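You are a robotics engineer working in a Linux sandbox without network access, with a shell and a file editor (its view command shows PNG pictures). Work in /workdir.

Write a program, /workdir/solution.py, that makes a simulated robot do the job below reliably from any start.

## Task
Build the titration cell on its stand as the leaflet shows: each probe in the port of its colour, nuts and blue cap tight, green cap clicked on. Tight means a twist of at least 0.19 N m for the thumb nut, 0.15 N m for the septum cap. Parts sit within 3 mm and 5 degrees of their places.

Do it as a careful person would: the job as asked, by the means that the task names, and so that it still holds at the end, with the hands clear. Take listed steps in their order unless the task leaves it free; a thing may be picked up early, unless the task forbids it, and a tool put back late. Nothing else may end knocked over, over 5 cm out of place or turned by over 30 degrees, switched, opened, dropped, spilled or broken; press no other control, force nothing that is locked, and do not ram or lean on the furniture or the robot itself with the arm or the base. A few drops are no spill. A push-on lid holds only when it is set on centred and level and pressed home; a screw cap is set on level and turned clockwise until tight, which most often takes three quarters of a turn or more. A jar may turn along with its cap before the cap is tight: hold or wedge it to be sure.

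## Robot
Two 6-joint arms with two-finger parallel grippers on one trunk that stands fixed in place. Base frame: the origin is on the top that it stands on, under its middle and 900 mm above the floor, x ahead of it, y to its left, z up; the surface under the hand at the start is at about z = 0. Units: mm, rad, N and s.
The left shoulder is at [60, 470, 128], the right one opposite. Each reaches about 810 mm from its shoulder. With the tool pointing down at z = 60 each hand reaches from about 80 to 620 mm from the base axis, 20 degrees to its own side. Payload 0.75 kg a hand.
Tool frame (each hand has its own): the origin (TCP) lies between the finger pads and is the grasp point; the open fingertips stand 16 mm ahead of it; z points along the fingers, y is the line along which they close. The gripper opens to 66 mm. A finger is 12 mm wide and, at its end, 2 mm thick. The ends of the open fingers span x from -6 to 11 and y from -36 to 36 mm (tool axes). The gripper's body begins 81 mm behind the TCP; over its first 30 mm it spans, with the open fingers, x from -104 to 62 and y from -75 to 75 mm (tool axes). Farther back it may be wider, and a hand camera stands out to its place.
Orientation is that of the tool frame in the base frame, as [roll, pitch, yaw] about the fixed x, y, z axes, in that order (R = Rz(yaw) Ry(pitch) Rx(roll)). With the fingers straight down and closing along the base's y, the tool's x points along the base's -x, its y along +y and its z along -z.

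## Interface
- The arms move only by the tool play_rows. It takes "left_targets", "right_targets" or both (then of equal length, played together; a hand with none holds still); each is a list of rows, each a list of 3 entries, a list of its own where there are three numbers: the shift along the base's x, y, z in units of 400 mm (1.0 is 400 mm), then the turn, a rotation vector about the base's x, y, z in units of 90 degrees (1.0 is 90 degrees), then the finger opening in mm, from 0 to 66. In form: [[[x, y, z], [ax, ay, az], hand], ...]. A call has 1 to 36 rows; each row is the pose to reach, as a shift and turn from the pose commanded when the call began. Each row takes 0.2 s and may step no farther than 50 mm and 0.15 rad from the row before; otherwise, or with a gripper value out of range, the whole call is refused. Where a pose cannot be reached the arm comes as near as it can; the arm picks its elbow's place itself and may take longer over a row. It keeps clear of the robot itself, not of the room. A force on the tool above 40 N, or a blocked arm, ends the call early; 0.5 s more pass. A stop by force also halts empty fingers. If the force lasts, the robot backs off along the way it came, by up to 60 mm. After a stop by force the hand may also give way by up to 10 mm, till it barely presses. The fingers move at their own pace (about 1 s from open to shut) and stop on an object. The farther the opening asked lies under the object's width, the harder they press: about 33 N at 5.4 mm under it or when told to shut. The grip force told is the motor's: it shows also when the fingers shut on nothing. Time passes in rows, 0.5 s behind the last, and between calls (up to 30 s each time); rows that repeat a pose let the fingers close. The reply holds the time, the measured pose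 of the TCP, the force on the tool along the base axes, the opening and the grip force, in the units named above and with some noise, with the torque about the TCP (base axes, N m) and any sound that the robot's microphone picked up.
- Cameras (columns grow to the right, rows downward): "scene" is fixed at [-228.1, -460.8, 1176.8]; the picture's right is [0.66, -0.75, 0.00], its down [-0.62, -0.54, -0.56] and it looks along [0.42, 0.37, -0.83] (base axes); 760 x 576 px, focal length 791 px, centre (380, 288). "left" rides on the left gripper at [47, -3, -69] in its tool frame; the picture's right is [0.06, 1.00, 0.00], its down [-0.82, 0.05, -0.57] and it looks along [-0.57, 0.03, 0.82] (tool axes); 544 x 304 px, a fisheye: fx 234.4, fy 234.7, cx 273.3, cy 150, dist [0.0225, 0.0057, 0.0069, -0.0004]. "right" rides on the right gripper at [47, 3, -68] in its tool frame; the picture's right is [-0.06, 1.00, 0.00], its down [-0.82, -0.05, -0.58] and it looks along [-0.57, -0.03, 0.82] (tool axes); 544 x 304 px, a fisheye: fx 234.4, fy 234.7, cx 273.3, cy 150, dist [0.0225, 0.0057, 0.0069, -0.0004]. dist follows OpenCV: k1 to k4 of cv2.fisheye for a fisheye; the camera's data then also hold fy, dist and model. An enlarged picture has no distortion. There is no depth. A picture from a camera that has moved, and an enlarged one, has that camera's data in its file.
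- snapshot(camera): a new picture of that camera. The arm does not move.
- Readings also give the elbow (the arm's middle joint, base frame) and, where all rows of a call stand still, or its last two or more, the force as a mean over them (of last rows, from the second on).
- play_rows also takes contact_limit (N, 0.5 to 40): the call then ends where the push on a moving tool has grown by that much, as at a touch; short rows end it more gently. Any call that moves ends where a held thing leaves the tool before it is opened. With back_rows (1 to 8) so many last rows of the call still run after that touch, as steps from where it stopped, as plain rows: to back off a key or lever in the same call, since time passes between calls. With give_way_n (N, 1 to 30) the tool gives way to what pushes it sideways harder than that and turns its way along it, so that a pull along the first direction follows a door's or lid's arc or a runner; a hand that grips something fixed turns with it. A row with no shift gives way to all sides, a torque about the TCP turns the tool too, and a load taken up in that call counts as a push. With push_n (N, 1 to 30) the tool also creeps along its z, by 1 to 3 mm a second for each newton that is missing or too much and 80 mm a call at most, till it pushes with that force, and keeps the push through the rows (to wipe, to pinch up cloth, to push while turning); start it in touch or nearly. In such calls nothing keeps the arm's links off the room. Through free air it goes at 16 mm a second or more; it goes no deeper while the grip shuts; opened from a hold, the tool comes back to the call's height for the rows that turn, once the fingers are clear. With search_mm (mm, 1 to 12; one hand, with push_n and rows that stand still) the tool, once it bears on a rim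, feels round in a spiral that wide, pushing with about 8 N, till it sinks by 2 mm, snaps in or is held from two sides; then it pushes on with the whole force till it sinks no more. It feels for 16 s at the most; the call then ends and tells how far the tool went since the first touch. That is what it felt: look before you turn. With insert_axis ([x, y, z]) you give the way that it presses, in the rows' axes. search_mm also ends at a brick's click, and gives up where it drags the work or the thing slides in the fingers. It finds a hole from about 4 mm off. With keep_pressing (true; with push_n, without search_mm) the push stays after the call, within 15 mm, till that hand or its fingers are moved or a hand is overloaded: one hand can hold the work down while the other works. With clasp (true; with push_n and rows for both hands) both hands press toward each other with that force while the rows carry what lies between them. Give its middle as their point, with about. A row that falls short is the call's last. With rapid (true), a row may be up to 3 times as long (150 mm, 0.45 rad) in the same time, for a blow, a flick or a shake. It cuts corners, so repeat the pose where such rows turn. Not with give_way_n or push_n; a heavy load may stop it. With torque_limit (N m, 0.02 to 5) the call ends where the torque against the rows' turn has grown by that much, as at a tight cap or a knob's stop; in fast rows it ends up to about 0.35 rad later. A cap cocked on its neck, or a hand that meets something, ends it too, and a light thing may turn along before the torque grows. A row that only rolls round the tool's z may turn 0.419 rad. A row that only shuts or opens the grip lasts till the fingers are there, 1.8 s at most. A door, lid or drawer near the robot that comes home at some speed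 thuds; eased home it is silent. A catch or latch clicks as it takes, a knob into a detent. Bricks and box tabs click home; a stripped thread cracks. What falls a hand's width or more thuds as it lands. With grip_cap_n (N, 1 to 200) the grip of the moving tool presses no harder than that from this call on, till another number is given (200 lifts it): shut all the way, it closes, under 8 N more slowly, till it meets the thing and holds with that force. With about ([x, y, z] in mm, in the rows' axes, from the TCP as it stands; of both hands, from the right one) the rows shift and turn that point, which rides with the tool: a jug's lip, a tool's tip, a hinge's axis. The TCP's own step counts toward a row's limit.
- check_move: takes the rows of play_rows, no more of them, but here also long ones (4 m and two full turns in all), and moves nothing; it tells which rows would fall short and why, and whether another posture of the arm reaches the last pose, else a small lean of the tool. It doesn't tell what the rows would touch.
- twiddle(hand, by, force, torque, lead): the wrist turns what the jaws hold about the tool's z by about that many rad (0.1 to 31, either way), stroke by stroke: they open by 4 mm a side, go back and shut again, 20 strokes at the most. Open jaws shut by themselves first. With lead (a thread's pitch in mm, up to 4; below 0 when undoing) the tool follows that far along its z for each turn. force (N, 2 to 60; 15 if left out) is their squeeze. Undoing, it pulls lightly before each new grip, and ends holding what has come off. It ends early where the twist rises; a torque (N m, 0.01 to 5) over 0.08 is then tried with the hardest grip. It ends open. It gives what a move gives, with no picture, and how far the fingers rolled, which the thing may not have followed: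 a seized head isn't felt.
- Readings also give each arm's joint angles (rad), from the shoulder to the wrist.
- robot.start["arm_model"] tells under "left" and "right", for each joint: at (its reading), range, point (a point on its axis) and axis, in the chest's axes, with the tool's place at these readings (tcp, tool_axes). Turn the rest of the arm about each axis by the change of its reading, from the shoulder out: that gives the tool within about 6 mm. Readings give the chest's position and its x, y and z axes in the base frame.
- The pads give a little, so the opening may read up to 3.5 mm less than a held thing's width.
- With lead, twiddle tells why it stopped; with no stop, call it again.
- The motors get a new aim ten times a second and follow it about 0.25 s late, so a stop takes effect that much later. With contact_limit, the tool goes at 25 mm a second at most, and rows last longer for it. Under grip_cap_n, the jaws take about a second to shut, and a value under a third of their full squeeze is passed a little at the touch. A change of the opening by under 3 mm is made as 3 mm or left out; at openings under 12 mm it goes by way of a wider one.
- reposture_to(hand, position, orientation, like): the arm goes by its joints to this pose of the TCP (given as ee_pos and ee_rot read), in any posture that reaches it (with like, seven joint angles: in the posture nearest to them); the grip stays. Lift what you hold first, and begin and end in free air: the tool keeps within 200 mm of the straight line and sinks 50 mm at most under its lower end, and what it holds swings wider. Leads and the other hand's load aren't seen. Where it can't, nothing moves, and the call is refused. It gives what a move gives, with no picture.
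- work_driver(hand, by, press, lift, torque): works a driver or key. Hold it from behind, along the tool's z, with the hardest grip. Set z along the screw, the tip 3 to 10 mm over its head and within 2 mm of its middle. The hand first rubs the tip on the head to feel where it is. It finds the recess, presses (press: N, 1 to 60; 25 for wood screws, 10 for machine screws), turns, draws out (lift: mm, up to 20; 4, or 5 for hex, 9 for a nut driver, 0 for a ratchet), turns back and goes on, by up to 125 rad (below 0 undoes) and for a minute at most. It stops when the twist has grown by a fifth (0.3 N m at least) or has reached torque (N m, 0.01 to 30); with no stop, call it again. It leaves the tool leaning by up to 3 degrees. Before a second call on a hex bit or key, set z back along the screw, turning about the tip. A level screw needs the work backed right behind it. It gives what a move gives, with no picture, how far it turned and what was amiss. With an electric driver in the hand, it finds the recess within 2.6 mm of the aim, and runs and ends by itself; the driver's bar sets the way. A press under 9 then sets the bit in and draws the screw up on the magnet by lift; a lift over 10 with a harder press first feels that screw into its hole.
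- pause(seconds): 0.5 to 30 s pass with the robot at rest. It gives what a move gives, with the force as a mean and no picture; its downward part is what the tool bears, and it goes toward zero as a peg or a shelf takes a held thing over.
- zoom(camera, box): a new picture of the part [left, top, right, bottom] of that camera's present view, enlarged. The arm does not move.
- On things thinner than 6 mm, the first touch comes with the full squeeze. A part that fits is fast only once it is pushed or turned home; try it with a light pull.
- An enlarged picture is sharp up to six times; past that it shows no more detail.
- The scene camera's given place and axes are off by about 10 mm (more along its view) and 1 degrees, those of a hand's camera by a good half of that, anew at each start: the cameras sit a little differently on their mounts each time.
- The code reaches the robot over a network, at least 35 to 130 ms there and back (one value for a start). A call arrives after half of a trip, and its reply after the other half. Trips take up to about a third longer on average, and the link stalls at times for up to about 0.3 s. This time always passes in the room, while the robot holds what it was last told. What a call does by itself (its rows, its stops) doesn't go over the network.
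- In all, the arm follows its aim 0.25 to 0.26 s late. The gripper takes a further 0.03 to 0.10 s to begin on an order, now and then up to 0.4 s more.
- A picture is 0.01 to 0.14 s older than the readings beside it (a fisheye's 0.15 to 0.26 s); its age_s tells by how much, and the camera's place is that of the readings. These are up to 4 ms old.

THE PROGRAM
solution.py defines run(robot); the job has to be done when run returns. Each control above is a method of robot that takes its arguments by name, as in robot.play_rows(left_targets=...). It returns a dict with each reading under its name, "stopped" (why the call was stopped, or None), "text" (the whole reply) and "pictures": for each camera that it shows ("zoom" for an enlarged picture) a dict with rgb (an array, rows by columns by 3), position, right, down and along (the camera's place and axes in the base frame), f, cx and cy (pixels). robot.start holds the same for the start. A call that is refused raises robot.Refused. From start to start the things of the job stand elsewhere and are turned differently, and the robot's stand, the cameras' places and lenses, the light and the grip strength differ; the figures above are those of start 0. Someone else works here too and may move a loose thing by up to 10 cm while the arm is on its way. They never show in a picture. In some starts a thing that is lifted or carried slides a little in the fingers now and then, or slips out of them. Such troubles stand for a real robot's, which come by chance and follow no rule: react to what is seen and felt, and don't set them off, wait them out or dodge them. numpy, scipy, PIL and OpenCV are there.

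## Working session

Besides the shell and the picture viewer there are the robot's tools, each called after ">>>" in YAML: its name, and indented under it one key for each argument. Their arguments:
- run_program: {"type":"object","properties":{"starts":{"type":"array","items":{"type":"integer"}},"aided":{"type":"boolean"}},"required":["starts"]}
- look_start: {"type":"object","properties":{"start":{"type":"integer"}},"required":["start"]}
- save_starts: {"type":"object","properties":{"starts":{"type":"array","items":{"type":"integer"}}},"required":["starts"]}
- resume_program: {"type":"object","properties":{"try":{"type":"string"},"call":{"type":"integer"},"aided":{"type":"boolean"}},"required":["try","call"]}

Start 0 reads:
t: 0.0
left_ee_pos: [287.8, 16.8, 224.8]
left_ee_rot: [3.126, -0.007, 3.137]
left_ft_force: [0.7, -1.0, 0.4]
left_moment: [-0.01, -0.03, -0.03]
left_width: 66.1
left_grasp_force: 0.1
left_joint angles: [1.105, 0.625, 0.0, 0.648, 0.0, 1.887, 1.1]
left_elbow: [160.9, 270.1, 336.9]
right_ee_pos: [324.8, -262.0, 284.9]
right_ee_rot: [-3.135, -0.012, -3.138]
right_ft_force: [0.5, -0.4, -0.1]
right_moment: [-0.03, 0.02, 0.02]
right_width: 66.1
right_grasp_force: 0.0
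right_joint angles: [0.663, -0.051, 0.0, 1.44, 0.003, 1.765, 0.66]
right_elbow: [95.2, -442.9, 431.0]
chest position: [-0.2, -0.0, 127.9]
chest axes: [[1.0, -0.0002, 0.0], [0.0002, 1.0, 0.0], [0.0, 0.0, 1.0]]
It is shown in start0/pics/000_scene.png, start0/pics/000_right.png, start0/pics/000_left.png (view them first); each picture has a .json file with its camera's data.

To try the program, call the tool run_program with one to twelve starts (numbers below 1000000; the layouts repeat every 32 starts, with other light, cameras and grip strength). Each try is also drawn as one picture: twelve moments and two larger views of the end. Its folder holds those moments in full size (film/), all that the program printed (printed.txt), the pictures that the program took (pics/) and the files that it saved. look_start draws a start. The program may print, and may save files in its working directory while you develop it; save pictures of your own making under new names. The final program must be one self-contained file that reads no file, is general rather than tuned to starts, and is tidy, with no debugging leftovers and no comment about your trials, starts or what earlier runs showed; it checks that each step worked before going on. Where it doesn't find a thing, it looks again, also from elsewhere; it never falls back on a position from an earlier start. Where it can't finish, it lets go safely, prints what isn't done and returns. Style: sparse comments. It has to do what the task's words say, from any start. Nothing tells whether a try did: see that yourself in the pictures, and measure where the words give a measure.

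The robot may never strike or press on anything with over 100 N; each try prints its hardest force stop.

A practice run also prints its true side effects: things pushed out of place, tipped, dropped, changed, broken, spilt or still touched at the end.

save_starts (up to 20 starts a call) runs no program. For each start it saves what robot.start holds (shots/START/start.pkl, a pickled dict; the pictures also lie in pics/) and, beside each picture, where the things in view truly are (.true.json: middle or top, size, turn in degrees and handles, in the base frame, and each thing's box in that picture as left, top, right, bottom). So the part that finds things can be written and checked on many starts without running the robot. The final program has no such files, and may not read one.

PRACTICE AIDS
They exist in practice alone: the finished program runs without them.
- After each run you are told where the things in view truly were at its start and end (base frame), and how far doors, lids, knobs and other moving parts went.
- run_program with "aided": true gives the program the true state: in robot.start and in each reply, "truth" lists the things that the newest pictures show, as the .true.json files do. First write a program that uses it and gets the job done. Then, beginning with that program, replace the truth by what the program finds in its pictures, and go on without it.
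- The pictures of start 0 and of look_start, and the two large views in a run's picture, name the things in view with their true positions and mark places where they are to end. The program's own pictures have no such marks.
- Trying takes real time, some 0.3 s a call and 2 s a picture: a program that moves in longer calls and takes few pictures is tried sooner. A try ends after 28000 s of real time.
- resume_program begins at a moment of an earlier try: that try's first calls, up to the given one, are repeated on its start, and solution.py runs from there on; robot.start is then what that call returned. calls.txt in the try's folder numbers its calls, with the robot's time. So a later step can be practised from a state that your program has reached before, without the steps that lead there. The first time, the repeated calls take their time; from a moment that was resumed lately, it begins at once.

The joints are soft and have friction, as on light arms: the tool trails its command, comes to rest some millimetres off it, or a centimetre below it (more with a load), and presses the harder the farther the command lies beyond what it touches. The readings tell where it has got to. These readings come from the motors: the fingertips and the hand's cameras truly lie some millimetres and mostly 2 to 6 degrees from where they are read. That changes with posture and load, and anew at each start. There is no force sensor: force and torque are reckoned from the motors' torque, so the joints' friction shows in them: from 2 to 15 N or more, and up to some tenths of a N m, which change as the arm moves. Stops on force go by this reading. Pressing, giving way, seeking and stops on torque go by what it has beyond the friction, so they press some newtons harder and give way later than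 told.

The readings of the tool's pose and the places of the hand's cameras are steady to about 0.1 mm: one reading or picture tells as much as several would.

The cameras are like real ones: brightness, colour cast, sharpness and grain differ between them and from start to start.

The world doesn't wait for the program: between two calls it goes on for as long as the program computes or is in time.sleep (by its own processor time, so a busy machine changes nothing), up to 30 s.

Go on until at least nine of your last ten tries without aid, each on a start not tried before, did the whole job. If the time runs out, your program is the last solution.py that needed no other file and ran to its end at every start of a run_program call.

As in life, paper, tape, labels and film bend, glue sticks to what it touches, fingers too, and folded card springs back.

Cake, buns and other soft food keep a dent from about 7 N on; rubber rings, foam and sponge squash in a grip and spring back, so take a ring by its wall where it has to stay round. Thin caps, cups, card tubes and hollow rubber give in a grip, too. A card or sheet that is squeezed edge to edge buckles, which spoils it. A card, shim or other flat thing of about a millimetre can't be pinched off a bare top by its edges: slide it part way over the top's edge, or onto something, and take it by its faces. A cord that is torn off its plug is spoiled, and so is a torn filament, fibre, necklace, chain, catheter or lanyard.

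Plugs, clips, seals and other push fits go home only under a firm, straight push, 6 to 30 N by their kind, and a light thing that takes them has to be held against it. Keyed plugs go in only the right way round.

```bash
cd /workdir; ls -laR . | head -50; for f in start0/pics/*.json; do echo $f; cat $f; echo; done; nproc; free -g; python3 -V; pip list 2>/dev/null
```

```text
.:
total 16
drwxr-xr-x  4 agent agent 4096 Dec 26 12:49 .
drwxr-xr-x 22 root  root  4096 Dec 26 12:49 ..
drwxr-xr-x  2 agent agent 4096 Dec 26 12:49 pics
drwxr-xr-x  3 agent agent 4096 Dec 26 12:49 start0

./pics:
total 8
drwxr-xr-x 2 agent agent 4096 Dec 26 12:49 .
drwxr-xr-x 4 agent agent 4096 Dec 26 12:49 ..

./start0:
total 12
drwxr-xr-x 3 agent agent 4096 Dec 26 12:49 .
drwxr-xr-x 4 agent agent 4096 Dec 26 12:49 ..
drwxr-xr-x 2 agent agent 4096 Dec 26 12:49 pics

./start0/pics:
total 1136
drwxr-xr-x 2 agent agent   4096 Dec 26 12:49 .
drwxr-xr-x 3 agent agent   4096 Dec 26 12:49 ..
-rw-r--r-- 1 agent agent    268 Jan  1  1970 000_left.json
-rw-r--r-- 1 agent agent 273757 Jan  1  1970 000_left.png
-rw-r--r-- 1 agent agent    273 Jan  1  1970 000_right.json
-rw-r--r-- 1 agent agent 197109 Jan  1  1970 000_right.png
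-rw-r--r-- 1 agent agent    197 Jan  1  1970 000_scene.json
-rw-r--r-- 1 agent agent 665225 Jan  1  1970 000_scene.png
start0/pics/000_left.json
{"position": [240.6, 13.2, 293.9], "right": [-0.0534, 0.9985, 0.0161], "down": [0.8209, 0.0348, 0.57], "along": [0.5685, 0.0436, -0.8214], "f": 234.4, "cx": 273.3, "cy": 150.0, "fy": 234.7, "dist": [0.0225, 0.0057, 0.0069, -0.0004], "model": "fisheye", "age_s": 0.249}
start0/pics/000_right.json
{"position": [278.4, -259.7, 353.5], "right": [0.0576, 0.9983, -0.007], "down": [0.8228, -0.0436, 0.5666], "along": [0.5654, -0.0383, -0.8239], "f": 234.4, "cx": 273.3, "cy": 150.0, "fy": 234.7, "dist": [0.0225, 0.0057, 0.0069, -0.0004], "model": "fisheye", "age_s": 0.172}
start0/pics/000_scene.json
{"position": [-228.1, -460.8, 1176.8], "right": [0.6563, -0.7545, 0.0], "down": [-0.6243, -0.543, -0.5616], "along": [0.4237, 0.3686, -0.8274], "f": 791.3, "cx": 380.0, "cy": 288.0, "age_s": 0.031}
2
               total        used        free      shared  buff/cache   available
Mem:               3           0           3           0           0           3
Swap:              0           0           0
Python 3.13.15
```

View /workdir/start0/pics/000_scene.png

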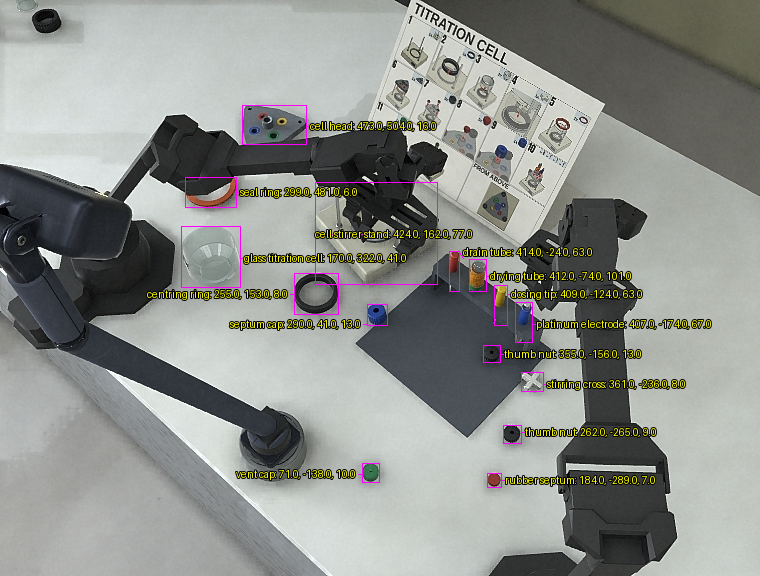

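View /workdir/start0/pics/000_right.png

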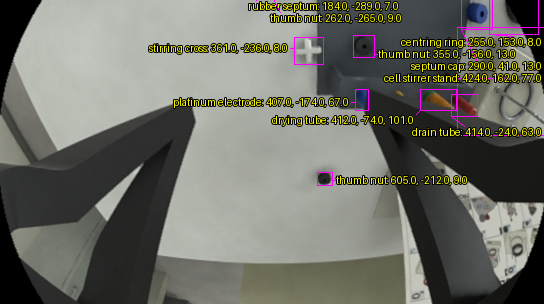

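View /workdir/start0/pics/000_left.png

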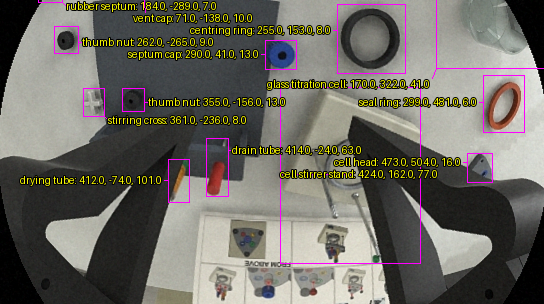

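>>> save_starts:
  starts: [0,1,2,3,4,5,6,7,8,9,10,11,12,13,14,15,16,17,18,19]

```text
shots/0: start.pkl, pics/000_scene.true.json, pics/000_right.true.json, pics/000_left.true.json
shots/1: start.pkl, pics/000_scene.true.json, pics/000_right.true.json, pics/000_left.true.json
shots/2: start.pkl, pics/000_scene.true.json, pics/000_right.true.json, pics/000_left.true.json
shots/3: start.pkl, pics/000_scene.true.json, pics/000_right.true.json, pics/000_left.true.json
shots/4: start.pkl, pics/000_scene.true.json, pics/000_right.true.json, pics/000_left.true.json
shots/5: start.pkl, pics/000_scene.true.json, pics/000_right.true.json, pics/000_left.true.json
shots/6: start.pkl, pics/000_scene.true.json, pics/000_right.true.json, pics/000_left.true.json
shots/7: start.pkl, pics/000_scene.true.json, pics/000_right.true.json, pics/000_left.true.json
shots/8: start.pkl, pics/000_scene.true.json, pics/000_right.true.json, pics/000_left.true.json
shots/9: start.pkl, pics/000_scene.true.json, pics/000_right.true.json, pics/000_left.true.json
shots/10: start.pkl, pics/000_scene.true.json, pics/000_right.true.json, pics/000_left.true.json
shots/11: start.pkl, pics/000_scene.true.json, pics/000_right.true.json, pics/000_left.true.json
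shots/12: start.pkl, pics/000_scene.true.json, pics/000_right.true.json, pics/000_left.true.json
shots/13: start.pkl, pics/000_scene.true.json, pics/000_right.true.json, pics/000_left.true.json
shots/14: start.pkl, pics/000_scene.true.json, pics/000_right.true.json, pics/000_left.true.json
shots/15: start.pkl, pics/000_scene.true.json, pics/000_right.true.json, pics/000_left.true.json
shots/16: start.pkl, pics/000_scene.true.json, pics/000_right.true.json, pics/000_left.true.json
shots/17: start.pkl, pics/000_scene.true.json, pics/000_right.true.json, pics/000_left.true.json
shots/18: start.pkl, pics/000_scene.true.json, pics/000_right.true.json, pics/000_left.true.json
shots/19: start.pkl, pics/000_scene.true.json, pics/000_right.true.json, pics/000_left.true.json
```

```bash
cd /workdir; ls -R shots | head -30; cat shots/0/pics/*scene*.true.json; python3 -c "
import numpy, scipy, cv2, PIL; print(numpy.__version__, scipy.__version__, cv2.__version__, PIL.__version__)"; python3 -c "import matplotlib; print(matplotlib.__version__)"; which gcc g++ cc; python3 -c "import torch"; python3 -c "import sklearn"; ls $(python3 -c "import site;print(site.getsitepackages()[0])")
```

```text
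shots:
0
1
10
11
12
13
14
15
16
17
18
19
2
3
4
5
6
7
8
9

shots/0:
pics
start.pkl

shots/0/pics:
000_left.json
000_left.png
000_left.true.json
{"time_s": 0.0, "things": [{"name": "cell stirrer stand", "centre": [424.0, 162.0, 77.0], "size": [160.0, 170.0, 153.0], "yaw": 167.0, "tilt": 0, "foot_top_z": [0.0, 153.0], "box": [315, 182, 437, 284]}, {"name": "centring ring", "centre": [255.0, 153.0, 8.0], "size": [78.0, 78.0, 16.0], "yaw": -71.0, "tilt": 0, "foot_top_z": [0.0, 16.0], "box": [294, 273, 338, 314]}, {"name": "glass titration cell", "centre": [170.0, 322.0, 41.0], "size": [94.0, 94.0, 82.0], "yaw": -117.0, "tilt": 0, "foot_top_z": [0.0, 82.0], "box": [181, 226, 240, 287]}, {"name": "stirring cross", "centre": [361.0, -236.0, 8.0], "size": [38.0, 38.0, 12.0], "yaw": -178.0, "tilt": 7, "foot_top_z": [0.0, 17.0], "box": [521, 372, 543, 391]}, {"name": "seal ring", "centre": [299.0, 481.0, 6.0], "size": [100.0, 100.0, 12.0], "yaw": 94.0, "tilt": 0, "foot_top_z": [0.0, 12.0], "box": [185, 177, 236, 207]}, {"name": "cell head", "centre": [473.0, 504.0, 16.0], "size": [138.0, 131.0, 32.0], "yaw": 111.0, "tilt": 0, "foot_top_z": [0.0, 32.0], "box": [242, 105, 306, 144]}, {"name": "rubber septum", "centre": [184.0, -289.0, 7.0], "size": [20.0, 20.0, 14.0], "yaw": -110.0, "tilt": 0, "foot_top_z": [0.0, 14.0], "box": [487, 473, 501, 487]}, {"name": "drying tube", "centre": [412.0, -74.0, 101.0], "size": [24.0, 24.0, 80.0], "yaw": -93.0, "tilt": 0, "foot_top_z": [61.0, 141.0], "box": [469, 259, 486, 291]}, {"name": "platinum electrode", "centre": [407.0, -174.0, 67.0], "size": [16.0, 16.0, 118.0], "yaw": -93.0, "tilt": 0, "foot_top_z": [8.0, 126.0], "box": [515, 302, 532, 342]}, {"name": "dosing tip", "centre": [409.0, -124.0, 63.0], "size": [14.0, 14.0, 110.0], "yaw": -93.0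, "tilt": 0, "foot_top_z": [8.0, 118.0], "box": [494, 285, 507, 325]}, {"name": "drain tube", "centre": [414.0, -24.0, 63.0], "size": [14.0, 14.0, 110.0], "yaw": -93.0, "tilt": 0, "foot_top_z": [8.0, 118.0], "box": [449, 251, 459, 291]}, {"name": "thumb nut", "centre": [262.0, -265.0, 9.0], "size": [26.0, 26.0, 17.0], "yaw": 75.0, "tilt": 0, "foot_top_z": [0.0, 17.0], "box": [503, 425, 521, 443]}, {"name": "thumb nut", "centre": [605.0, -212.0, 9.0], "size": [26.0, 26.0, 17.0], "yaw": 133.0, "tilt": 0, "foot_top_z": [0.0, 17.0]}, {"name": "thumb nut", "centre": [355.0, -156.0, 13.0], "size": [26.0, 26.0, 17.0], "yaw": 99.0, "tilt": 0, "foot_top_z": [4.0, 21.0], "box": [483, 345, 500, 362]}, {"name": "septum cap", "centre": [290.0, 41.0, 13.0], "size": [31.0, 31.0, 21.0], "yaw": -113.0, "tilt": 11, "foot_top_z": [-1.0, 27.0], "box": [367, 304, 387, 325]}, {"name": "vent cap", "centre": [71.0, -138.0, 10.0], "size": [25.0, 25.0, 19.0], "yaw": 128.0, "tilt": 0, "foot_top_z": [0.0, 19.0], "box": [362, 463, 379, 482]}]}2.3.5 1.16.1 4.12.0 12.3.0
OpenGL
PIL
__pycache__
absl
absl_py-2.2.2.dist-info
etils
etils-1.12.0.dist-info
fsspec
fsspec-2024.12.0.dist-info
glfw
glfw-2.10.0.dist-info
importlib_resources
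importlib_resources-6.4.4.dist-info
mujoco
mujoco-3.10.0.dist-info
mujoco.libs
numpy
numpy-2.3.5.dist-info
numpy.libs
pillow-12.3.0.dist-info
pillow.libs
pyopengl-3.1.10.dist-info
scipy
scipy-1.16.1.dist-info
scipy.libs
typing_extensions-4.15.0.dist-info
typing_extensions.py
zipp
zipp-3.21.0.dist-infoTraceback (most recent call last):
  File "<string>", line 1, in <module>
    import matplotlib; print(matplotlib.__version__)
    ^^^^^^^^^^^^^^^^^
ModuleNotFoundError: No module named 'matplotlib'
which: no gcc in (/usr/local/sbin:/usr/local/bin:/usr/sbin:/usr/bin:/sbin:/bin)
which: no g++ in (/usr/local/sbin:/usr/local/bin:/usr/sbin:/usr/bin:/sbin:/bin)
which: no cc in (/usr/local/sbin:/usr/local/bin:/usr/sbin:/usr/bin:/sbin:/bin)
Traceback (most recent call last):
  File "<string>", line 1, in <module>
    import torch
ModuleNotFoundError: No module named 'torch'
Traceback (most recent call last):
  File "<string>", line 1, in <module>
    import sklearn
ModuleNotFoundError: No module named 'sklearn'
```

```bash
cd /workdir; python3 -c "
import pickle
d=pickle.load(open('shots/0/start.pkl','rb'))
for k,v in d.items():
    if k=='pictures':
        for c,p in v.items(): print(c,{a:(b if a!='rgb' else b.shape) for a,b in p.items()})
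    else: print(k,':',v)
"
python3 - <<'E'
import json
for s in range(20):
    t={}
    for c in ['scene','left','right']:
        for th in json.load(open(f'/workdir/shots/{s}/pics/000_{c}.true.json'))['things']:
            t[(th['name'],tuple(th['centre']))]=th
    print('---',s)
    print('; '.join(f"{k[0]} {[int(x) for x in th['centre']]} y{int(th['yaw'])} t{th['tilt']}" for k,th in t.items()))
    if s<4: print({k[0]:th['size'] for k,th in t.items()})
E
```

```text
stopped : None
text : t: 0.0
left_ee_pos: [287.8, 16.8, 224.8]
left_ee_rot: [3.126, -0.007, 3.137]
left_ft_force: [0.7, -1.0, 0.4]
left_moment: [-0.01, -0.03, -0.03]
left_width: 66.1
left_grasp_force: 0.1
left_joint angles: [1.105, 0.625, 0.0, 0.648, 0.0, 1.887, 1.1]
left_elbow: [160.9, 270.1, 336.9]
right_ee_pos: [324.8, -262.0, 284.9]
right_ee_rot: [-3.135, -0.012, -3.138]
right_ft_force: [0.5, -0.4, -0.1]
right_moment: [-0.03, 0.02, 0.02]
right_width: 66.1
right_grasp_force: 0.0
right_joint angles: [0.663, -0.051, 0.0, 1.44, 0.003, 1.765, 0.66]
right_elbow: [95.2, -442.9, 431.0]
chest position: [-0.2, -0.0, 127.9]
chest axes: [[1.0, -0.0002, 0.0], [0.0002, 1.0, 0.0], [0.0, 0.0, 1.0]]
t : 0.0
left_ee_pos : [287.8, 16.8, 224.8]
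left_ee_rot : [3.126, -0.007, 3.137]
left_ft_force : [0.7, -1.0, 0.4]
left_moment : [-0.01, -0.03, -0.03]
left_width : 66.1
left_grasp_force : 0.1
left_joint angles : [1.105, 0.625, 0.0, 0.648, 0.0, 1.887, 1.1]
left_elbow : [160.9, 270.1, 336.9]
right_ee_pos : [324.8, -262.0, 284.9]
right_ee_rot : [-3.135, -0.012, -3.138]
right_ft_force : [0.5, -0.4, -0.1]
right_moment : [-0.03, 0.02, 0.02]
right_width : 66.1
right_grasp_force : 0.0
right_joint angles : [0.663, -0.051, 0.0, 1.44, 0.003, 1.765, 0.66]
right_elbow : [95.2, -442.9, 431.0]
chest position : [-0.2, -0.0, 127.9]
chest axes : [[1.0, -0.0002, 0.0], [0.0002, 1.0, 0.0], [0.0, 0.0, 1.0]]
scene {'position': array([-228.1, -460.8, 1176.8]), 'right': array([ 0.6563, -0.7545,  0.    ]), 'down': array([-0.6243, -0.543 , -0.5616]), 'along': array([ 0.4237,  0.3686, -0.8274]), 'f': 791.3, 'cx': 380.0, 'cy': 288.0, 'age_s': 0.031, 'rgb': (576, 760, 3)}
right {'position': array([ 278.4, -259.7,  353.5]), 'right': array([ 0.0576,  0.9983, -0.007 ]), 'down': array([ 0.8228, -0.0436,  0.5666]), 'along': array([ 0.5654, -0.0383, -0.8239]), 'f': 234.4, 'cx': 273.3, 'cy': 150.0, 'fy': 234.7, 'dist': array([ 0.0225,  0.0057,  0.0069, -0.0004]), 'model': 'fisheye', 'age_s': 0.172, 'rgb': (304, 544, 3)}
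left {'position': array([240.6,  13.2, 293.9]), 'right': array([-0.0534,  0.9985,  0.0161]), 'down': array([0.8209, 0.0348, 0.57  ]), 'along': array([ 0.5685,  0.0436, -0.8214]), 'f': 234.4, 'cx': 273.3, 'cy': 150.0, 'fy': 234.7, 'dist': array([ 0.0225,  0.0057,  0.0069, -0.0004]), 'model': 'fisheye', 'age_s': 0.249, 'rgb': (304, 544, 3)}
arm_model : {'left': {'at': [1.10497, 0.62483, 0.0, 0.64804, 0.00052, 1.8867, 1.09921], 'range': [[-3.05433, 3.05433], [-1.81514, 1.22173], [0.0, 0.0], [0.03491, 3.10669], [-3.05433, 3.05433], [-1.8326, 2.19911], [-3.05433, 3.05433]], 'point': [[60.0, 470.0, -48.0], [60.0, 470.0, 0.0], [60.0, 470.0, 0.0], [160.5, 270.0, 208.5], [246.4, 99.2, 267.2], [289.3, 13.8, 296.6], [288.5, 15.5, 191.8]], 'axis': [[0.0, 0.0, -1.0], [0.8934, 0.4492, 0.0], [0.0, 0.0, 0.0], [0.8934, 0.4492, 0.0], [-0.4294, 0.8541, -0.2935], [0.8935, 0.4491, -0.0005], [0.0085, -0.0159, 0.9998]], 'slides': [False, False, False, False, False, False, False], 'tcp': [287.7, 17.0, 96.8], 'tool_axes': [[-1.0, 0.0051, 0.0078], [0.0052, 0.9999, 0.0158], [-0.0077, 0.0159, -0.9998]]}, 'right': {'at': [0.66357, -0.05027, 0.0, 1.44042, 0.00297, 1.76523, 0.65956], 'range': [[-3.05433, 3.05433], [-1.81514, 1.22173], [0.0, 0.0], [0.03491, 3.10669], [-3.05433, 3.05433], [-1.8326, 2.19911], [-3.05433, 3.05433]], 'point': [[60.0, -470.0, -48.0], [60.0, -470.0, 0.0], [60.0, -470.0, 0.0], [95.0, -442.6, 302.6], [250.0, -321.5, 338.6], [327.5, -260.9, 356.5], [326.2, -261.5, 251.8]], 'axis': [[0.0, 0.0, 1.0], [-0.6159, 0.7878, 0.0], [0.0, 0.0, 0.0], [-0.6159, 0.7878, 0.0], [0.775, 0.6059, 0.1797], [-0.6163, 0.7875, 0.0029], [-0.0126, -0.0062, -0.9999]], 'slides': [False, False, False, False, False, False, False], 'tcp': [325.1, -262.1, 156.8], 'tool_axes': [[-0.9999, -0.0036, 0.0118], [-0.0037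, 1.0, -0.0062], [-0.0118, -0.0062, -0.9999]]}}
--- 0
cell stirrer stand [424, 162, 77] y167 t0; centring ring [255, 153, 8] y-71 t0; glass titration cell [170, 322, 41] y-117 t0; stirring cross [361, -236, 8] y-178 t7; seal ring [299, 481, 6] y94 t0; cell head [473, 504, 16] y111 t0; rubber septum [184, -289, 7] y-110 t0; drying tube [412, -74, 101] y-93 t0; platinum electrode [407, -174, 67] y-93 t0; dosing tip [409, -124, 63] y-93 t0; drain tube [414, -24, 63] y-93 t0; thumb nut [262, -265, 9] y75 t0; thumb nut [605, -212, 9] y133 t0; thumb nut [355, -156, 13] y99 t0; septum cap [290, 41, 13] y-113 t11; vent cap [71, -138, 10] y128 t0
{'cell stirrer stand': [160.0, 170.0, 153.0], 'centring ring': [78.0, 78.0, 16.0], 'glass titration cell': [94.0, 94.0, 82.0], 'stirring cross': [38.0, 38.0, 12.0], 'seal ring': [100.0, 100.0, 12.0], 'cell head': [138.0, 131.0, 32.0], 'rubber septum': [20.0, 20.0, 14.0], 'drying tube': [24.0, 24.0, 80.0], 'platinum electrode': [16.0, 16.0, 118.0], 'dosing tip': [14.0, 14.0, 110.0], 'drain tube': [14.0, 14.0, 110.0], 'thumb nut': [26.0, 26.0, 17.0], 'septum cap': [31.0, 31.0, 21.0], 'vent cap': [25.0, 25.0, 19.0]}
--- 1
cell stirrer stand [271, 177, 77] y-88 t0; centring ring [402, 342, 8] y-102 t0; glass titration cell [119, 302, 41] y87 t0; stirring cross [525, -226, 6] y74 t0; seal ring [214, 567, 6] y103 t0; cell head [388, 509, 16] y91 t0; rubber septum [528, 129, 7] y14 t0; drying tube [410, -65, 101] y-89 t0; platinum electrode [412, -165, 67] y-89 t0; dosing tip [411, -115, 63] y-89 t0; drain tube [410, -15, 63] y-89 t0; thumb nut [425, 230, 9] y57 t0; thumb nut [82, -9, 9] y109 t0; thumb nut [423, -302, 9] y-2 t0; septum cap [212, -143, 13] y132 t11; vent cap [266, -134, 14] y8 t0
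{'cell stirrer stand': [160.0, 170.0, 153.0], 'centring ring': [78.0, 78.0, 16.0], 'glass titration cell': [94.0, 94.0, 82.0], 'stirring cross': [38.0, 38.0, 12.0], 'seal ring': [100.0, 100.0, 12.0], 'cell head': [138.0, 131.0, 32.0], 'rubber septum': [20.0, 20.0, 14.0], 'drying tube': [24.0, 24.0, 80.0], 'platinum electrode': [16.0, 16.0, 118.0], 'dosing tip': [14.0, 14.0, 110.0], 'drain tube': [14.0, 14.0, 110.0], 'thumb nut': [26.0, 26.0, 17.0], 'septum cap': [31.0, 31.0, 21.0], 'vent cap': [25.0, 25.0, 19.0]}
--- 2
cell stirrer stand [263, 71, 77] y-101 t0; centring ring [406, 256, 8] y-82 t0; glass titration cell [117, 260, 41] y-178 t0; stirring cross [480, -227, 6] y-135 t0; seal ring [252, 351, 6] y-123 t0; cell head [437, 438, 16] y10 t0; rubber septum [191, -193, 7] y87 t0; drying tube [420, -170, 101] y-90 t0; platinum electrode [420, -270, 67] y-90 t0; dosing tip [420, -220, 63] y-90 t0; drain tube [420, -120, 63] y-90 t0; thumb nut [492, -7, 9] y-108 t0; thumb nut [263, -347, 9] y21 t0; thumb nut [173, -67, 9] y134 t0; septum cap [494, 59, 11] y76 t0; vent cap [316, -79, 14] y53 t0
{'cell stirrer stand': [160.0, 170.0, 153.0], 'centring ring': [78.0, 78.0, 16.0], 'glass titration cell': [94.0, 94.0, 82.0], 'stirring cross': [38.0, 38.0, 12.0], 'seal ring': [100.0, 100.0, 12.0], 'cell head': [138.0, 131.0, 32.0], 'rubber septum': [20.0, 20.0, 14.0], 'drying tube': [24.0, 24.0, 80.0], 'platinum electrode': [16.0, 16.0, 118.0], 'dosing tip': [14.0, 14.0, 110.0], 'drain tube': [14.0, 14.0, 110.0], 'thumb nut': [26.0, 26.0, 17.0], 'septum cap': [31.0, 31.0, 21.0], 'vent cap': [25.0, 25.0, 19.0]}
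--- 3
cell stirrer stand [709, -124, 77] y-100 t0; centring ring [390, -239, 8] y-123 t0; glass titration cell [736, -301, 41] y-177 t0; stirring cross [487, -179, 6] y-105 t0; seal ring [583, -406, 6] y101 t0; cell head [418, -394, 16] y174 t0; rubber septum [539, 89, 11] y-127 t0; drying tube [483, 142, 101] y83 t0; platinum electrode [495, 241, 67] y83 t0; dosing tip [489, 192, 63] y83 t0; drain tube [476, 92, 63] y83 t0; thumb nut [553, -113, 9] y96 t0; thumb nut [377, 204, 9] y-38 t0; thumb nut [461, -50, 9] y37 t0; septum cap [392, -33, 11] y78 t0; vent cap [396, -109, 10] y50 t0
{'cell stirrer stand': [160.0, 170.0, 153.0], 'centring ring': [78.0, 78.0, 16.0], 'glass titration cell': [94.0, 94.0, 82.0], 'stirring cross': [38.0, 38.0, 12.0], 'seal ring': [100.0, 100.0, 12.0], 'cell head': [138.0, 131.0, 32.0], 'rubber septum': [20.0, 20.0, 14.0], 'drying tube': [24.0, 24.0, 80.0], 'platinum electrode': [16.0, 16.0, 118.0], 'dosing tip': [14.0, 14.0, 110.0], 'drain tube': [14.0, 14.0, 110.0], 'thumb nut': [26.0, 26.0, 17.0], 'septum cap': [31.0, 31.0, 21.0], 'vent cap': [25.0, 25.0, 19.0]}
--- 4
cell stirrer stand [545, -100, 77] y90 t0; centring ring [384, -143, 8] y30 t0; glass titration cell [423, -276, 41] y153 t0; stirring cross [703, 65, 6] y-68 t0; seal ring [677, -423, 6] y115 t0; cell head [442, -458, 16] y134 t0; rubber septum [417, -12, 7] y1 t0; drying tube [430, 120, 101] y90 t0; platinum electrode [430, 220, 67] y90 t0; dosing tip [430, 170, 63] y90 t0; drain tube [430, 70, 63] y90 t0; thumb nut [643, -265, 9] y-146 t0; thumb nut [558, 267, 13] y-103 t0; thumb nut [382, 353, 9] y-107 t0; septum cap [316, 136, 11] y75 t0; vent cap [356, -49, 10] y63 t0
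--- 5
cell stirrer stand [293, 146, 77] y-87 t0; centring ring [280, 344, 8] y-81 t0; glass titration cell [123, 221, 41] y-66 t0; stirring cross [65, 62, 6] y173 t0; seal ring [250, 463, 6] y99 t0; cell head [470, 571, 16] y-36 t0; rubber septum [117, 48, 7] y-113 t0; drying tube [420, -70, 101] y-90 t0; platinum electrode [420, -170, 67] y-90 t0; dosing tip [420, -120, 63] y-90 t0; drain tube [420, -20, 63] y-90 t0; thumb nut [601, -118, 9] y89 t0; thumb nut [463, -63, 9] y113 t0; thumb nut [377, -198, 13] y-93 t0; septum cap [309, -289, 11] y-33 t0; vent cap [450, 162, 10] y99 t0
--- 6
cell stirrer stand [305, 150, 77] y-90 t0; centring ring [486, 228, 8] y145 t0; glass titration cell [172, 347, 41] y89 t0; stirring cross [341, -199, 10] y69 t0; seal ring [281, 564, 6] y-20 t0; cell head [454, 439, 16] y-85 t0; rubber septum [329, -122, 11] y-134 t0; drying tube [420, -70, 101] y-90 t0; platinum electrode [420, -170, 67] y-90 t0; dosing tip [420, -120, 63] y-90 t0; drain tube [420, -20, 63] y-90 t0; thumb nut [320, 302, 9] y-142 t0; thumb nut [231, -160, 13] y73 t0; thumb nut [367, 4, 13] y34 t0; septum cap [507, -85, 11] y49 t0; vent cap [296, -302, 10] y-118 t0
--- 7
cell stirrer stand [286, -42, 77] y-177 t0; centring ring [473, -64, 8] y98 t0; glass titration cell [236, 148, 41] y94 t0; stirring cross [628, -345, 6] y-140 t0; seal ring [97, 304, 6] y-105 t0; cell head [544, 295, 16] y-17 t0; rubber septum [415, 42, 7] y147 t0; drying tube [427, -276, 101] y-91 t0; platinum electrode [425, -376, 67] y-91 t0; dosing tip [426, -326, 63] y-91 t0; drain tube [428, -226, 63] y-91 t0; thumb nut [227, -409, 9] y-85 t0; thumb nut [87, -328, 9] y76 t0; thumb nut [55, -185, 9] y-60 t0; septum cap [330, -217, 15] y20 t0; vent cap [179, -170, 10] y79 t0
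--- 8
cell stirrer stand [180, 132, 77] y87 t0; centring ring [466, 238, 8] y-153 t0; glass titration cell [275, 350, 41] y-100 t0; stirring cross [355, 181, 6] y-124 t0; seal ring [219, 502, 6] y140 t0; cell head [444, 431, 16] y-50 t0; rubber septum [281, 256, 7] y-135 t0; drying tube [420, -70, 101] y-90 t0; platinum electrode [420, -170, 67] y-90 t0; dosing tip [420, -120, 63] y-90 t0; drain tube [420, -20, 63] y-90 t0; thumb nut [284, -9, 13] y-112 t0; thumb nut [184, -71, 9] y-78 t0; thumb nut [251, -263, 9] y-109 t0; septum cap [499, 60, 11] y-3 t0; vent cap [540, -72, 10] y133 t0
--- 9
cell stirrer stand [333, 141, 77] y-89 t0; centring ring [486, 177, 8] y-5 t0; glass titration cell [245, 340, 41] y-67 t0; stirring cross [274, -185, 10] y5 t0; seal ring [213, 528, 6] y110 t0; cell head [461, 489, 16] y-41 t0; rubber septum [175, -80, 7] y-116 t0; drying tube [420, -70, 101] y-90 t0; platinum electrode [420, -170, 67] y-90 t0; dosing tip [420, -120, 63] y-90 t0; drain tube [420, -20, 63] y-90 t0; thumb nut [345, -17, 13] y-36 t0; thumb nut [143, -130, 9] y-173 t0; thumb nut [382, -139, 13] y113 t0; septum cap [510, 77, 11] y87 t0; vent cap [549, -123, 10] y-123 t0
--- 10
cell stirrer stand [305, -50, 77] y-90 t0; centring ring [473, -88, 8] y-63 t0; glass titration cell [206, 121, 41] y-41 t0; stirring cross [158, -129, 6] y-146 t0; seal ring [174, 321, 6] y56 t0; cell head [416, 334, 16] y90 t0; rubber septum [412, 144, 7] y-44 t0; drying tube [410, -284, 101] y-85 t0; platinum electrode [419, -383, 67] y-85 t0; dosing tip [414, -334, 63] y-85 t0; drain tube [405, -234, 63] y-85 t0; thumb nut [494, -287, 9] y-180 t0; thumb nut [548, -351, 9] y174 t0; thumb nut [239, -297, 13] y32 t0; septum cap [141, -213, 11] y-35 t0; vent cap [362, -394, 14] y82 t0
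--- 11
cell stirrer stand [182, 206, 77] y-92 t0; centring ring [222, 445, 8] y9 t0; glass titration cell [363, 233, 41] y21 t0; stirring cross [109, 62, 6] y124 t0; seal ring [158, 601, 6] y90 t0; cell head [432, 601, 16] y-148 t0; rubber septum [454, -141, 7] y-138 t0; drying tube [382, -8, 101] y-91 t0; platinum electrode [381, -108, 67] y-91 t0; dosing tip [381, -58, 63] y-91 t0; drain tube [383, 42, 63] y-91 t0; thumb nut [234, 84, 13] y79 t0; thumb nut [240, -231, 9] y-123 t0; thumb nut [55, -82, 9] y-84 t0; septum cap [119, -142, 11] y-170 t0; vent cap [452, -190, 10] y-32 t0
--- 12
cell stirrer stand [279, 44, 77] y-80 t0; centring ring [366, 289, 8] y55 t0; glass titration cell [89, 126, 41] y-66 t0; stirring cross [450, 181, 6] y27 t0; seal ring [239, 475, 6] y92 t0; cell head [567, 393, 16] y2 t0; rubber septum [194, -191, 7] y-180 t0; drying tube [427, -165, 101] y-90 t0; platinum electrode [428, -265, 67] y-90 t0; dosing tip [427, -215, 63] y-90 t0; drain tube [427, -115, 63] y-90 t0; thumb nut [263, -92, 13] y63 t0; thumb nut [381, -144, 13] y-78 t0; thumb nut [205, -277, 9] y-50 t0; septum cap [384, -407, 11] y-121 t0; vent cap [483, 10, 10] y167 t0
--- 13
cell stirrer stand [255, 203, 77] y90 t0; centring ring [429, 346, 8] y116 t0; glass titration cell [273, 374, 41] y173 t0; seal ring [233, 522, 6] y-103 t0; cell head [413, 529, 16] y76 t0; rubber septum [483, 87, 7] y133 t0; drying tube [370, -20, 101] y-90 t0; platinum electrode [370, -120, 67] y-90 t0; dosing tip [370, -70, 63] y-90 t0; drain tube [370, 30, 63] y-90 t0; thumb nut [487, 153, 9] y66 t0; thumb nut [164, -180, 9] y114 t0; thumb nut [116, 84, 9] y84 t0; septum cap [474, 215, 11] y-164 t0; vent cap [129, -78, 10] y93 t0; probe holder [290, -45, 37] y-90 t0
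--- 14
cell stirrer stand [321, 176, 77] y-68 t0; centring ring [437, 347, 8] y-90 t0; glass titration cell [101, 228, 41] y155 t0; stirring cross [505, -5, 6] y-17 t0; seal ring [251, 469, 6] y71 t0; cell head [425, 501, 16] y-101 t0; rubber septum [507, -217, 7] y-33 t0; drying tube [420, -70, 101] y-90 t0; platinum electrode [420, -170, 67] y-90 t0; dosing tip [420, -120, 63] y-90 t0; drain tube [420, -20, 63] y-90 t0; thumb nut [460, 76, 9] y-7 t0; thumb nut [410, 41, 9] y175 t0; thumb nut [195, -128, 9] y3 t0; septum cap [174, 7, 11] y161 t0; vent cap [403, -263, 10] y-137 t0
--- 15
cell stirrer stand [730, -148, 77] y-104 t0; centring ring [428, -310, 8] y-75 t0; glass titration cell [390, -163, 41] y54 t0; stirring cross [621, 217, 9] y142 t8; seal ring [677, -441, 6] y-108 t0; cell head [470, -523, 16] y-146 t0; rubber septum [583, -138, 7] y-115 t0; drying tube [416, 117, 101] y87 t0; platinum electrode [421, 217, 67] y87 t0; dosing tip [418, 167, 63] y87 t0; drain tube [414, 67, 63] y87 t0; thumb nut [556, 342, 9] y84 t0; thumb nut [505, 253, 13] y-43 t0; thumb nut [656, 125, 9] y-2 t0; septum cap [471, 153, 15] y5 t0; vent cap [448, 335, 10] y79 t0
--- 16
cell stirrer stand [255, 161, 77] y11 t0; centring ring [438, 244, 8] y121 t0; glass titration cell [70, 235, 41] y-102 t0; stirring cross [293, -264, 6] y160 t0; seal ring [232, 458, 6] y-85 t0; cell head [447, 546, 16] y-36 t0; rubber septum [487, 138, 7] y-157 t0; drying tube [379, -62, 101] y-91 t0; platinum electrode [377, -162, 67] y-91 t0; dosing tip [378, -112, 63] y-91 t0; drain tube [380, -12, 63] y-91 t0; thumb nut [490, 87, 9] y165 t0; thumb nut [507, -48, 9] y-34 t0; thumb nut [234, 7, 13] y-136 t0; septum cap [211, -106, 15] y63 t0; vent cap [200, -58, 14] y-177 t0
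--- 17
cell stirrer stand [646, 14, 77] y2 t0; centring ring [390, -155, 8] y-38 t0; glass titration cell [724, -181, 41] y43 t0; stirring cross [397, -1, 6] y56 t0; seal ring [692, -381, 6] y-107 t0; cell head [406, -414, 16] y-41 t0; rubber septum [534, 336, 11] y38 t0; drying tube [430, 220, 101] y90 t0; platinum electrode [430, 320, 67] y90 t0; dosing tip [430, 270, 63] y90 t0; drain tube [430, 170, 63] y90 t0; thumb nut [221, 225, 9] y45 t0; thumb nut [459, -11, 9] y-65 t0; thumb nut [511, 125, 13] y-103 t0; septum cap [568, 473, 11] y-162 t0; vent cap [315, 326, 10] y-88 t0
--- 18
cell stirrer stand [220, 151, 77] y-93 t0; centring ring [419, 231, 8] y74 t0; glass titration cell [268, 328, 41] y58 t0; stirring cross [19, -86, 6] y88 t0; seal ring [234, 527, 6] y-9 t0; cell head [528, 464, 16] y-136 t0; drying tube [370, -70, 101] y-90 t0; platinum electrode [370, -170, 67] y-90 t0; dosing tip [370, -120, 63] y-90 t0; drain tube [370, -20, 63] y-90 t0; thumb nut [402, 124, 9] y-10 t0; thumb nut [98, -72, 9] y-58 t0; thumb nut [101, -205, 9] y151 t0; septum cap [304, -143, 15] y-116 t0; vent cap [238, -192, 14] y-27 t0; probe holder [290, -95, 37] y-90 t0
--- 19
cell stirrer stand [201, -23, 77] y-108 t0; centring ring [438, 129, 8] y100 t0; glass titration cell [183, 157, 41] y68 t0; stirring cross [506, -256, 6] y-8 t0; seal ring [171, 338, 6] y25 t0; cell head [353, 340, 16] y-80 t0; rubber septum [384, -208, 11] y117 t0; drying tube [428, -254, 101] y-88 t0; platinum electrode [431, -354, 67] y-88 t0; dosing tip [429, -304, 63] y-88 t0; drain tube [426, -204, 63] y-88 t0; thumb nut [566, -423, 9] y23 t0; thumb nut [107, -166, 9] y-65 t0; thumb nut [442, -160, 13] y90 t0; septum cap [328, -410, 14] y134 t16; vent cap [55, -293, 10] y-63 t0
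```

```bash
cd /workdir; mkdir -p tmp; python3 - <<'E'
import cv2, numpy as np
for g in range(2):
    ims=[cv2.imread(f'shots/{s}/pics/000_scene.png') for s in range(g*4+1,g*4+5)]
    print([i.shape for i in ims])
    cv2.imwrite(f'tmp/m{g}.png',np.vstack([np.hstack(ims[:2]),np.hstack(ims[2:])]))
E
```

```text
[(576, 760, 3), (576, 760, 3), (576, 760, 3), (576, 760, 3)]
[(576, 760, 3), (576, 760, 3), (576, 760, 3), (576, 760, 3)]
```

View /workdir/tmp/m0.png

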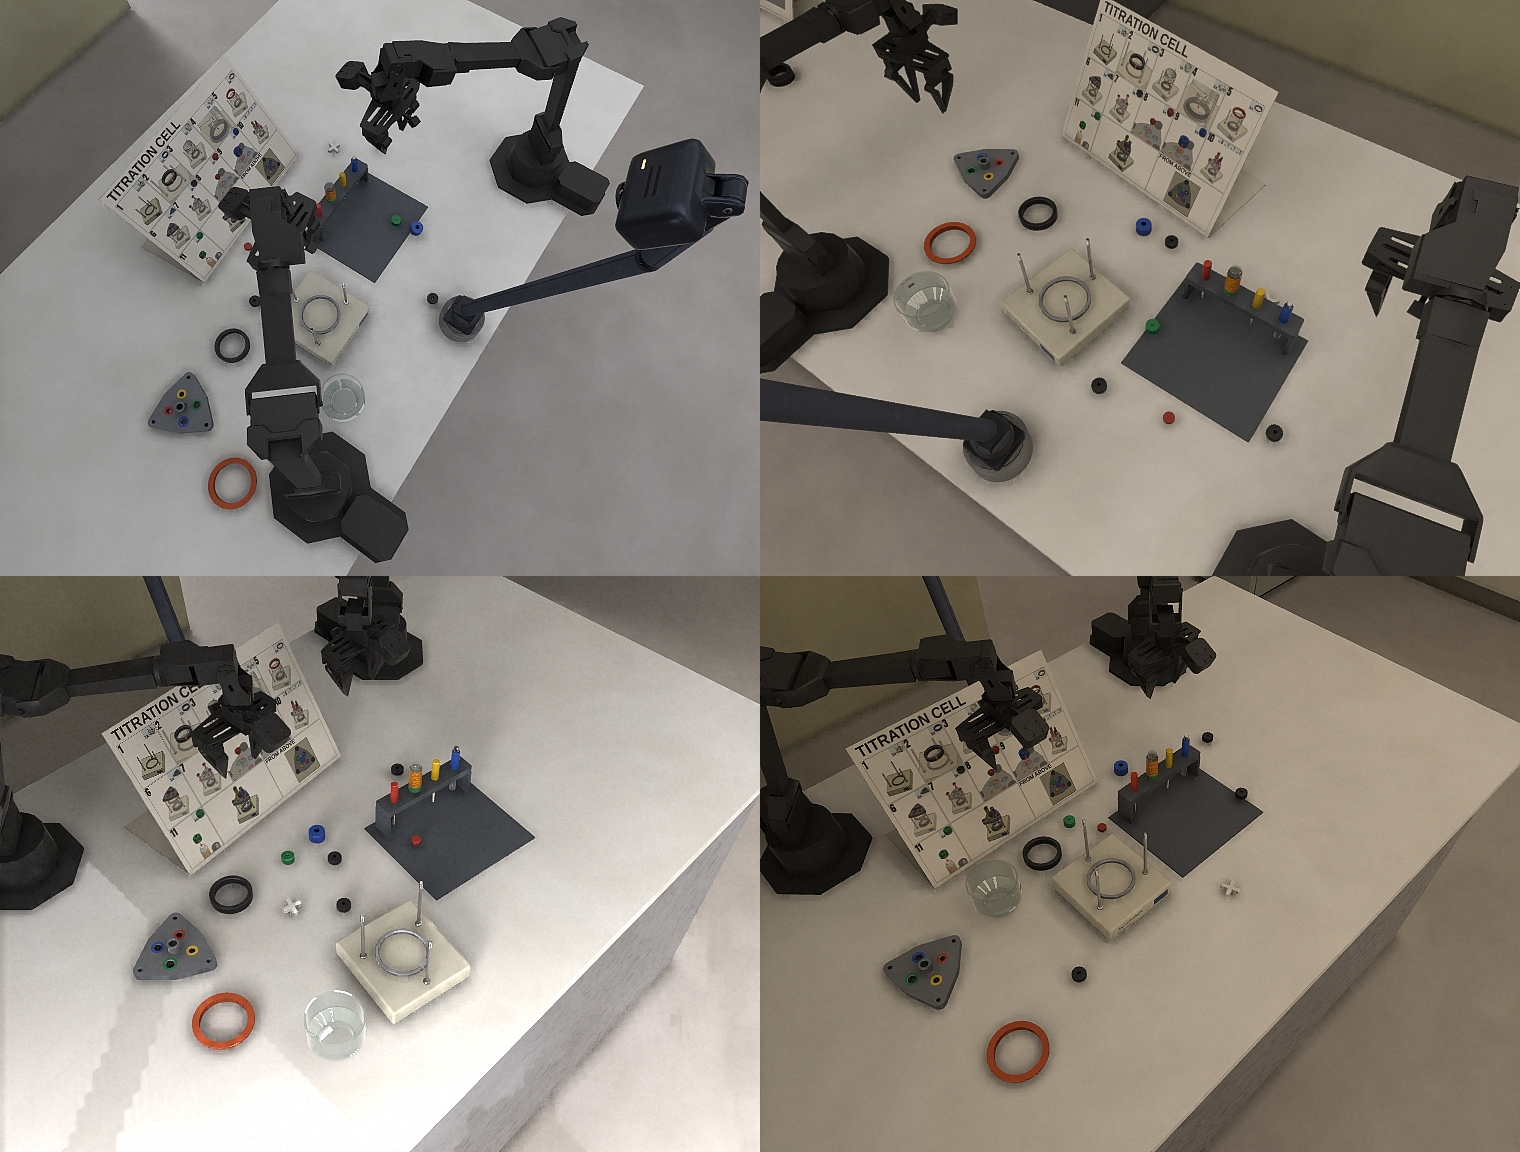

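```bash
cd /workdir; cat > solution.py <<'E'
import numpy as np
def run(robot):
    print(dir(robot))
    for box in ([365,0,610,250],[380,20,500,140],[470,60,600,190],[365,70,480,180],[440,130,560,240]):
        r=robot.zoom(camera='scene',box=box)
        p=r['pictures']['zoom']
        print({a:(b if a!='rgb' else b.shape) for a,b in p.items()}, r['t'])
    print(r['text'])
E
```

```text
(no output)
```

>>> run_program:
  starts: [0]

```text
start 0: the program crashed; ended at 0 s after 1 calls; force stops 0; side effects: none; picture: runs/002_start0/film.png
truly, at the start (base frame, mm): cell stirrer stand middle [424.0, 162.0, 77.0], turned 167.0 degrees; centring ring middle [255.0, 153.0, 8.0], turned -71.0 degrees; glass titration cell middle [170.0, 322.0, 41.0], turned -117.0 degrees; stirring cross middle [361.0, -236.0, 8.0], turned -178.0 degrees; seal ring middle [299.0, 481.0, 6.0], turned 94.0 degrees; cell head middle [473.0, 504.0, 16.0], turned 111.0 degrees; rubber septum middle [184.0, -289.0, 7.0], turned -110.0 degrees; drying tube middle [412.0, -74.0, 101.0], turned -93.0 degrees; platinum electrode middle [407.0, -174.0, 67.0], turned -93.0 degrees; dosing tip middle [409.0, -124.0, 63.0], turned -93.0 degrees; drain tube middle [414.0, -24.0, 63.0], turned -93.0 degrees; thumb nut middle [262.0, -265.0, 9.0], turned 75.0 degrees; thumb nut middle [605.0, -212.0, 9.0], turned 133.0 degrees; thumb nut middle [355.0, -156.0, 13.0], turned 99.0 degrees; septum cap middle [290.0, 41.0, 13.0], turned -113.0 degrees; vent cap middle [71.0, -138.0, 10.0], turned 128.0 degrees
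truly, at the end (base frame, mm): cell stirrer stand middle [424.0, 162.0, 77.0], turned 167.0 degrees; centring ring middle [255.0, 153.0, 8.0], turned -71.0 degrees; glass titration cell middle [170.0, 322.0, 41.0], turned -117.0 degrees; stirring cross middle [361.0, -236.0, 8.0], turned -178.0 degrees; seal ring middle [299.0, 481.0, 6.0], turned 94.0 degrees; cell head middle [473.0, 504.0, 16.0], turned 111.0 degrees; rubber septum middle [184.0, -289.0, 7.0], turned -110.0 degrees; drying tube middle [412.0, -74.0, 101.0], turned -93.0 degrees; platinum electrode middle [407.0, -174.0, 67.0], turned -93.0 degrees; dosing tip middle [409.0, -124.0, 63.0], turned -93.0 degrees; drain tube middle [414.0, -24.0, 63.0], turned -93.0 degrees; thumb nut middle [262.0, -265.0, 9.0], turned 75.0 degrees; thumb nut middle [605.0, -212.0, 9.0], turned 133.0 degrees; thumb nut middle [355.0, -156.0, 13.0], turned 99.0 degrees; septum cap middle [290.0, 41.0, 13.0], turned -113.0 degrees; vent cap middle [71.0, -138.0, 10.0], turned 128.0 degrees
['Refused', '__class__', '__delattr__', '__dict__', '__dir__', '__doc__', '__eq__', '__firstlineno__', '__format__', '__ge__', '__getattr__', '__getattribute__', '__getstate__', '__gt__', '__hash__', '__init__', '__init_subclass__', '__le__', '__lt__', '__module__', '__ne__', '__new__', '__reduce__', '__reduce_ex__', '__repr__', '__setattr__', '__sizeof__', '__static_attributes__', '__str__', '__subclasshook__', '__weakref__', '_answer', '_n', 'start']
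Traceback (most recent call last):
  File "solution.py", line 7, in run
    print({a:(b if a!='rgb' else b.shape) for a,b in p.items()}, r['t'])
                                                                 ~^^^^^
KeyError: 't'
```

```bash
cd /workdir; cat > solution.py <<'E'
import numpy as np
def run(robot):
    for box in ([300,0,530,240],[325,0,435,90],[400,40,520,150],[305,60,410,170],[370,110,490,230],[240,230,370,370],[185,135,275,210],[410,245,560,360]):
        r=robot.zoom(camera='scene',box=box)
        p=r['pictures']['zoom']
        print({a:(b if a!='rgb' else b.shape) for a,b in p.items()})
    print(r['text'], r.keys())
E
```

```text
(no output)
```

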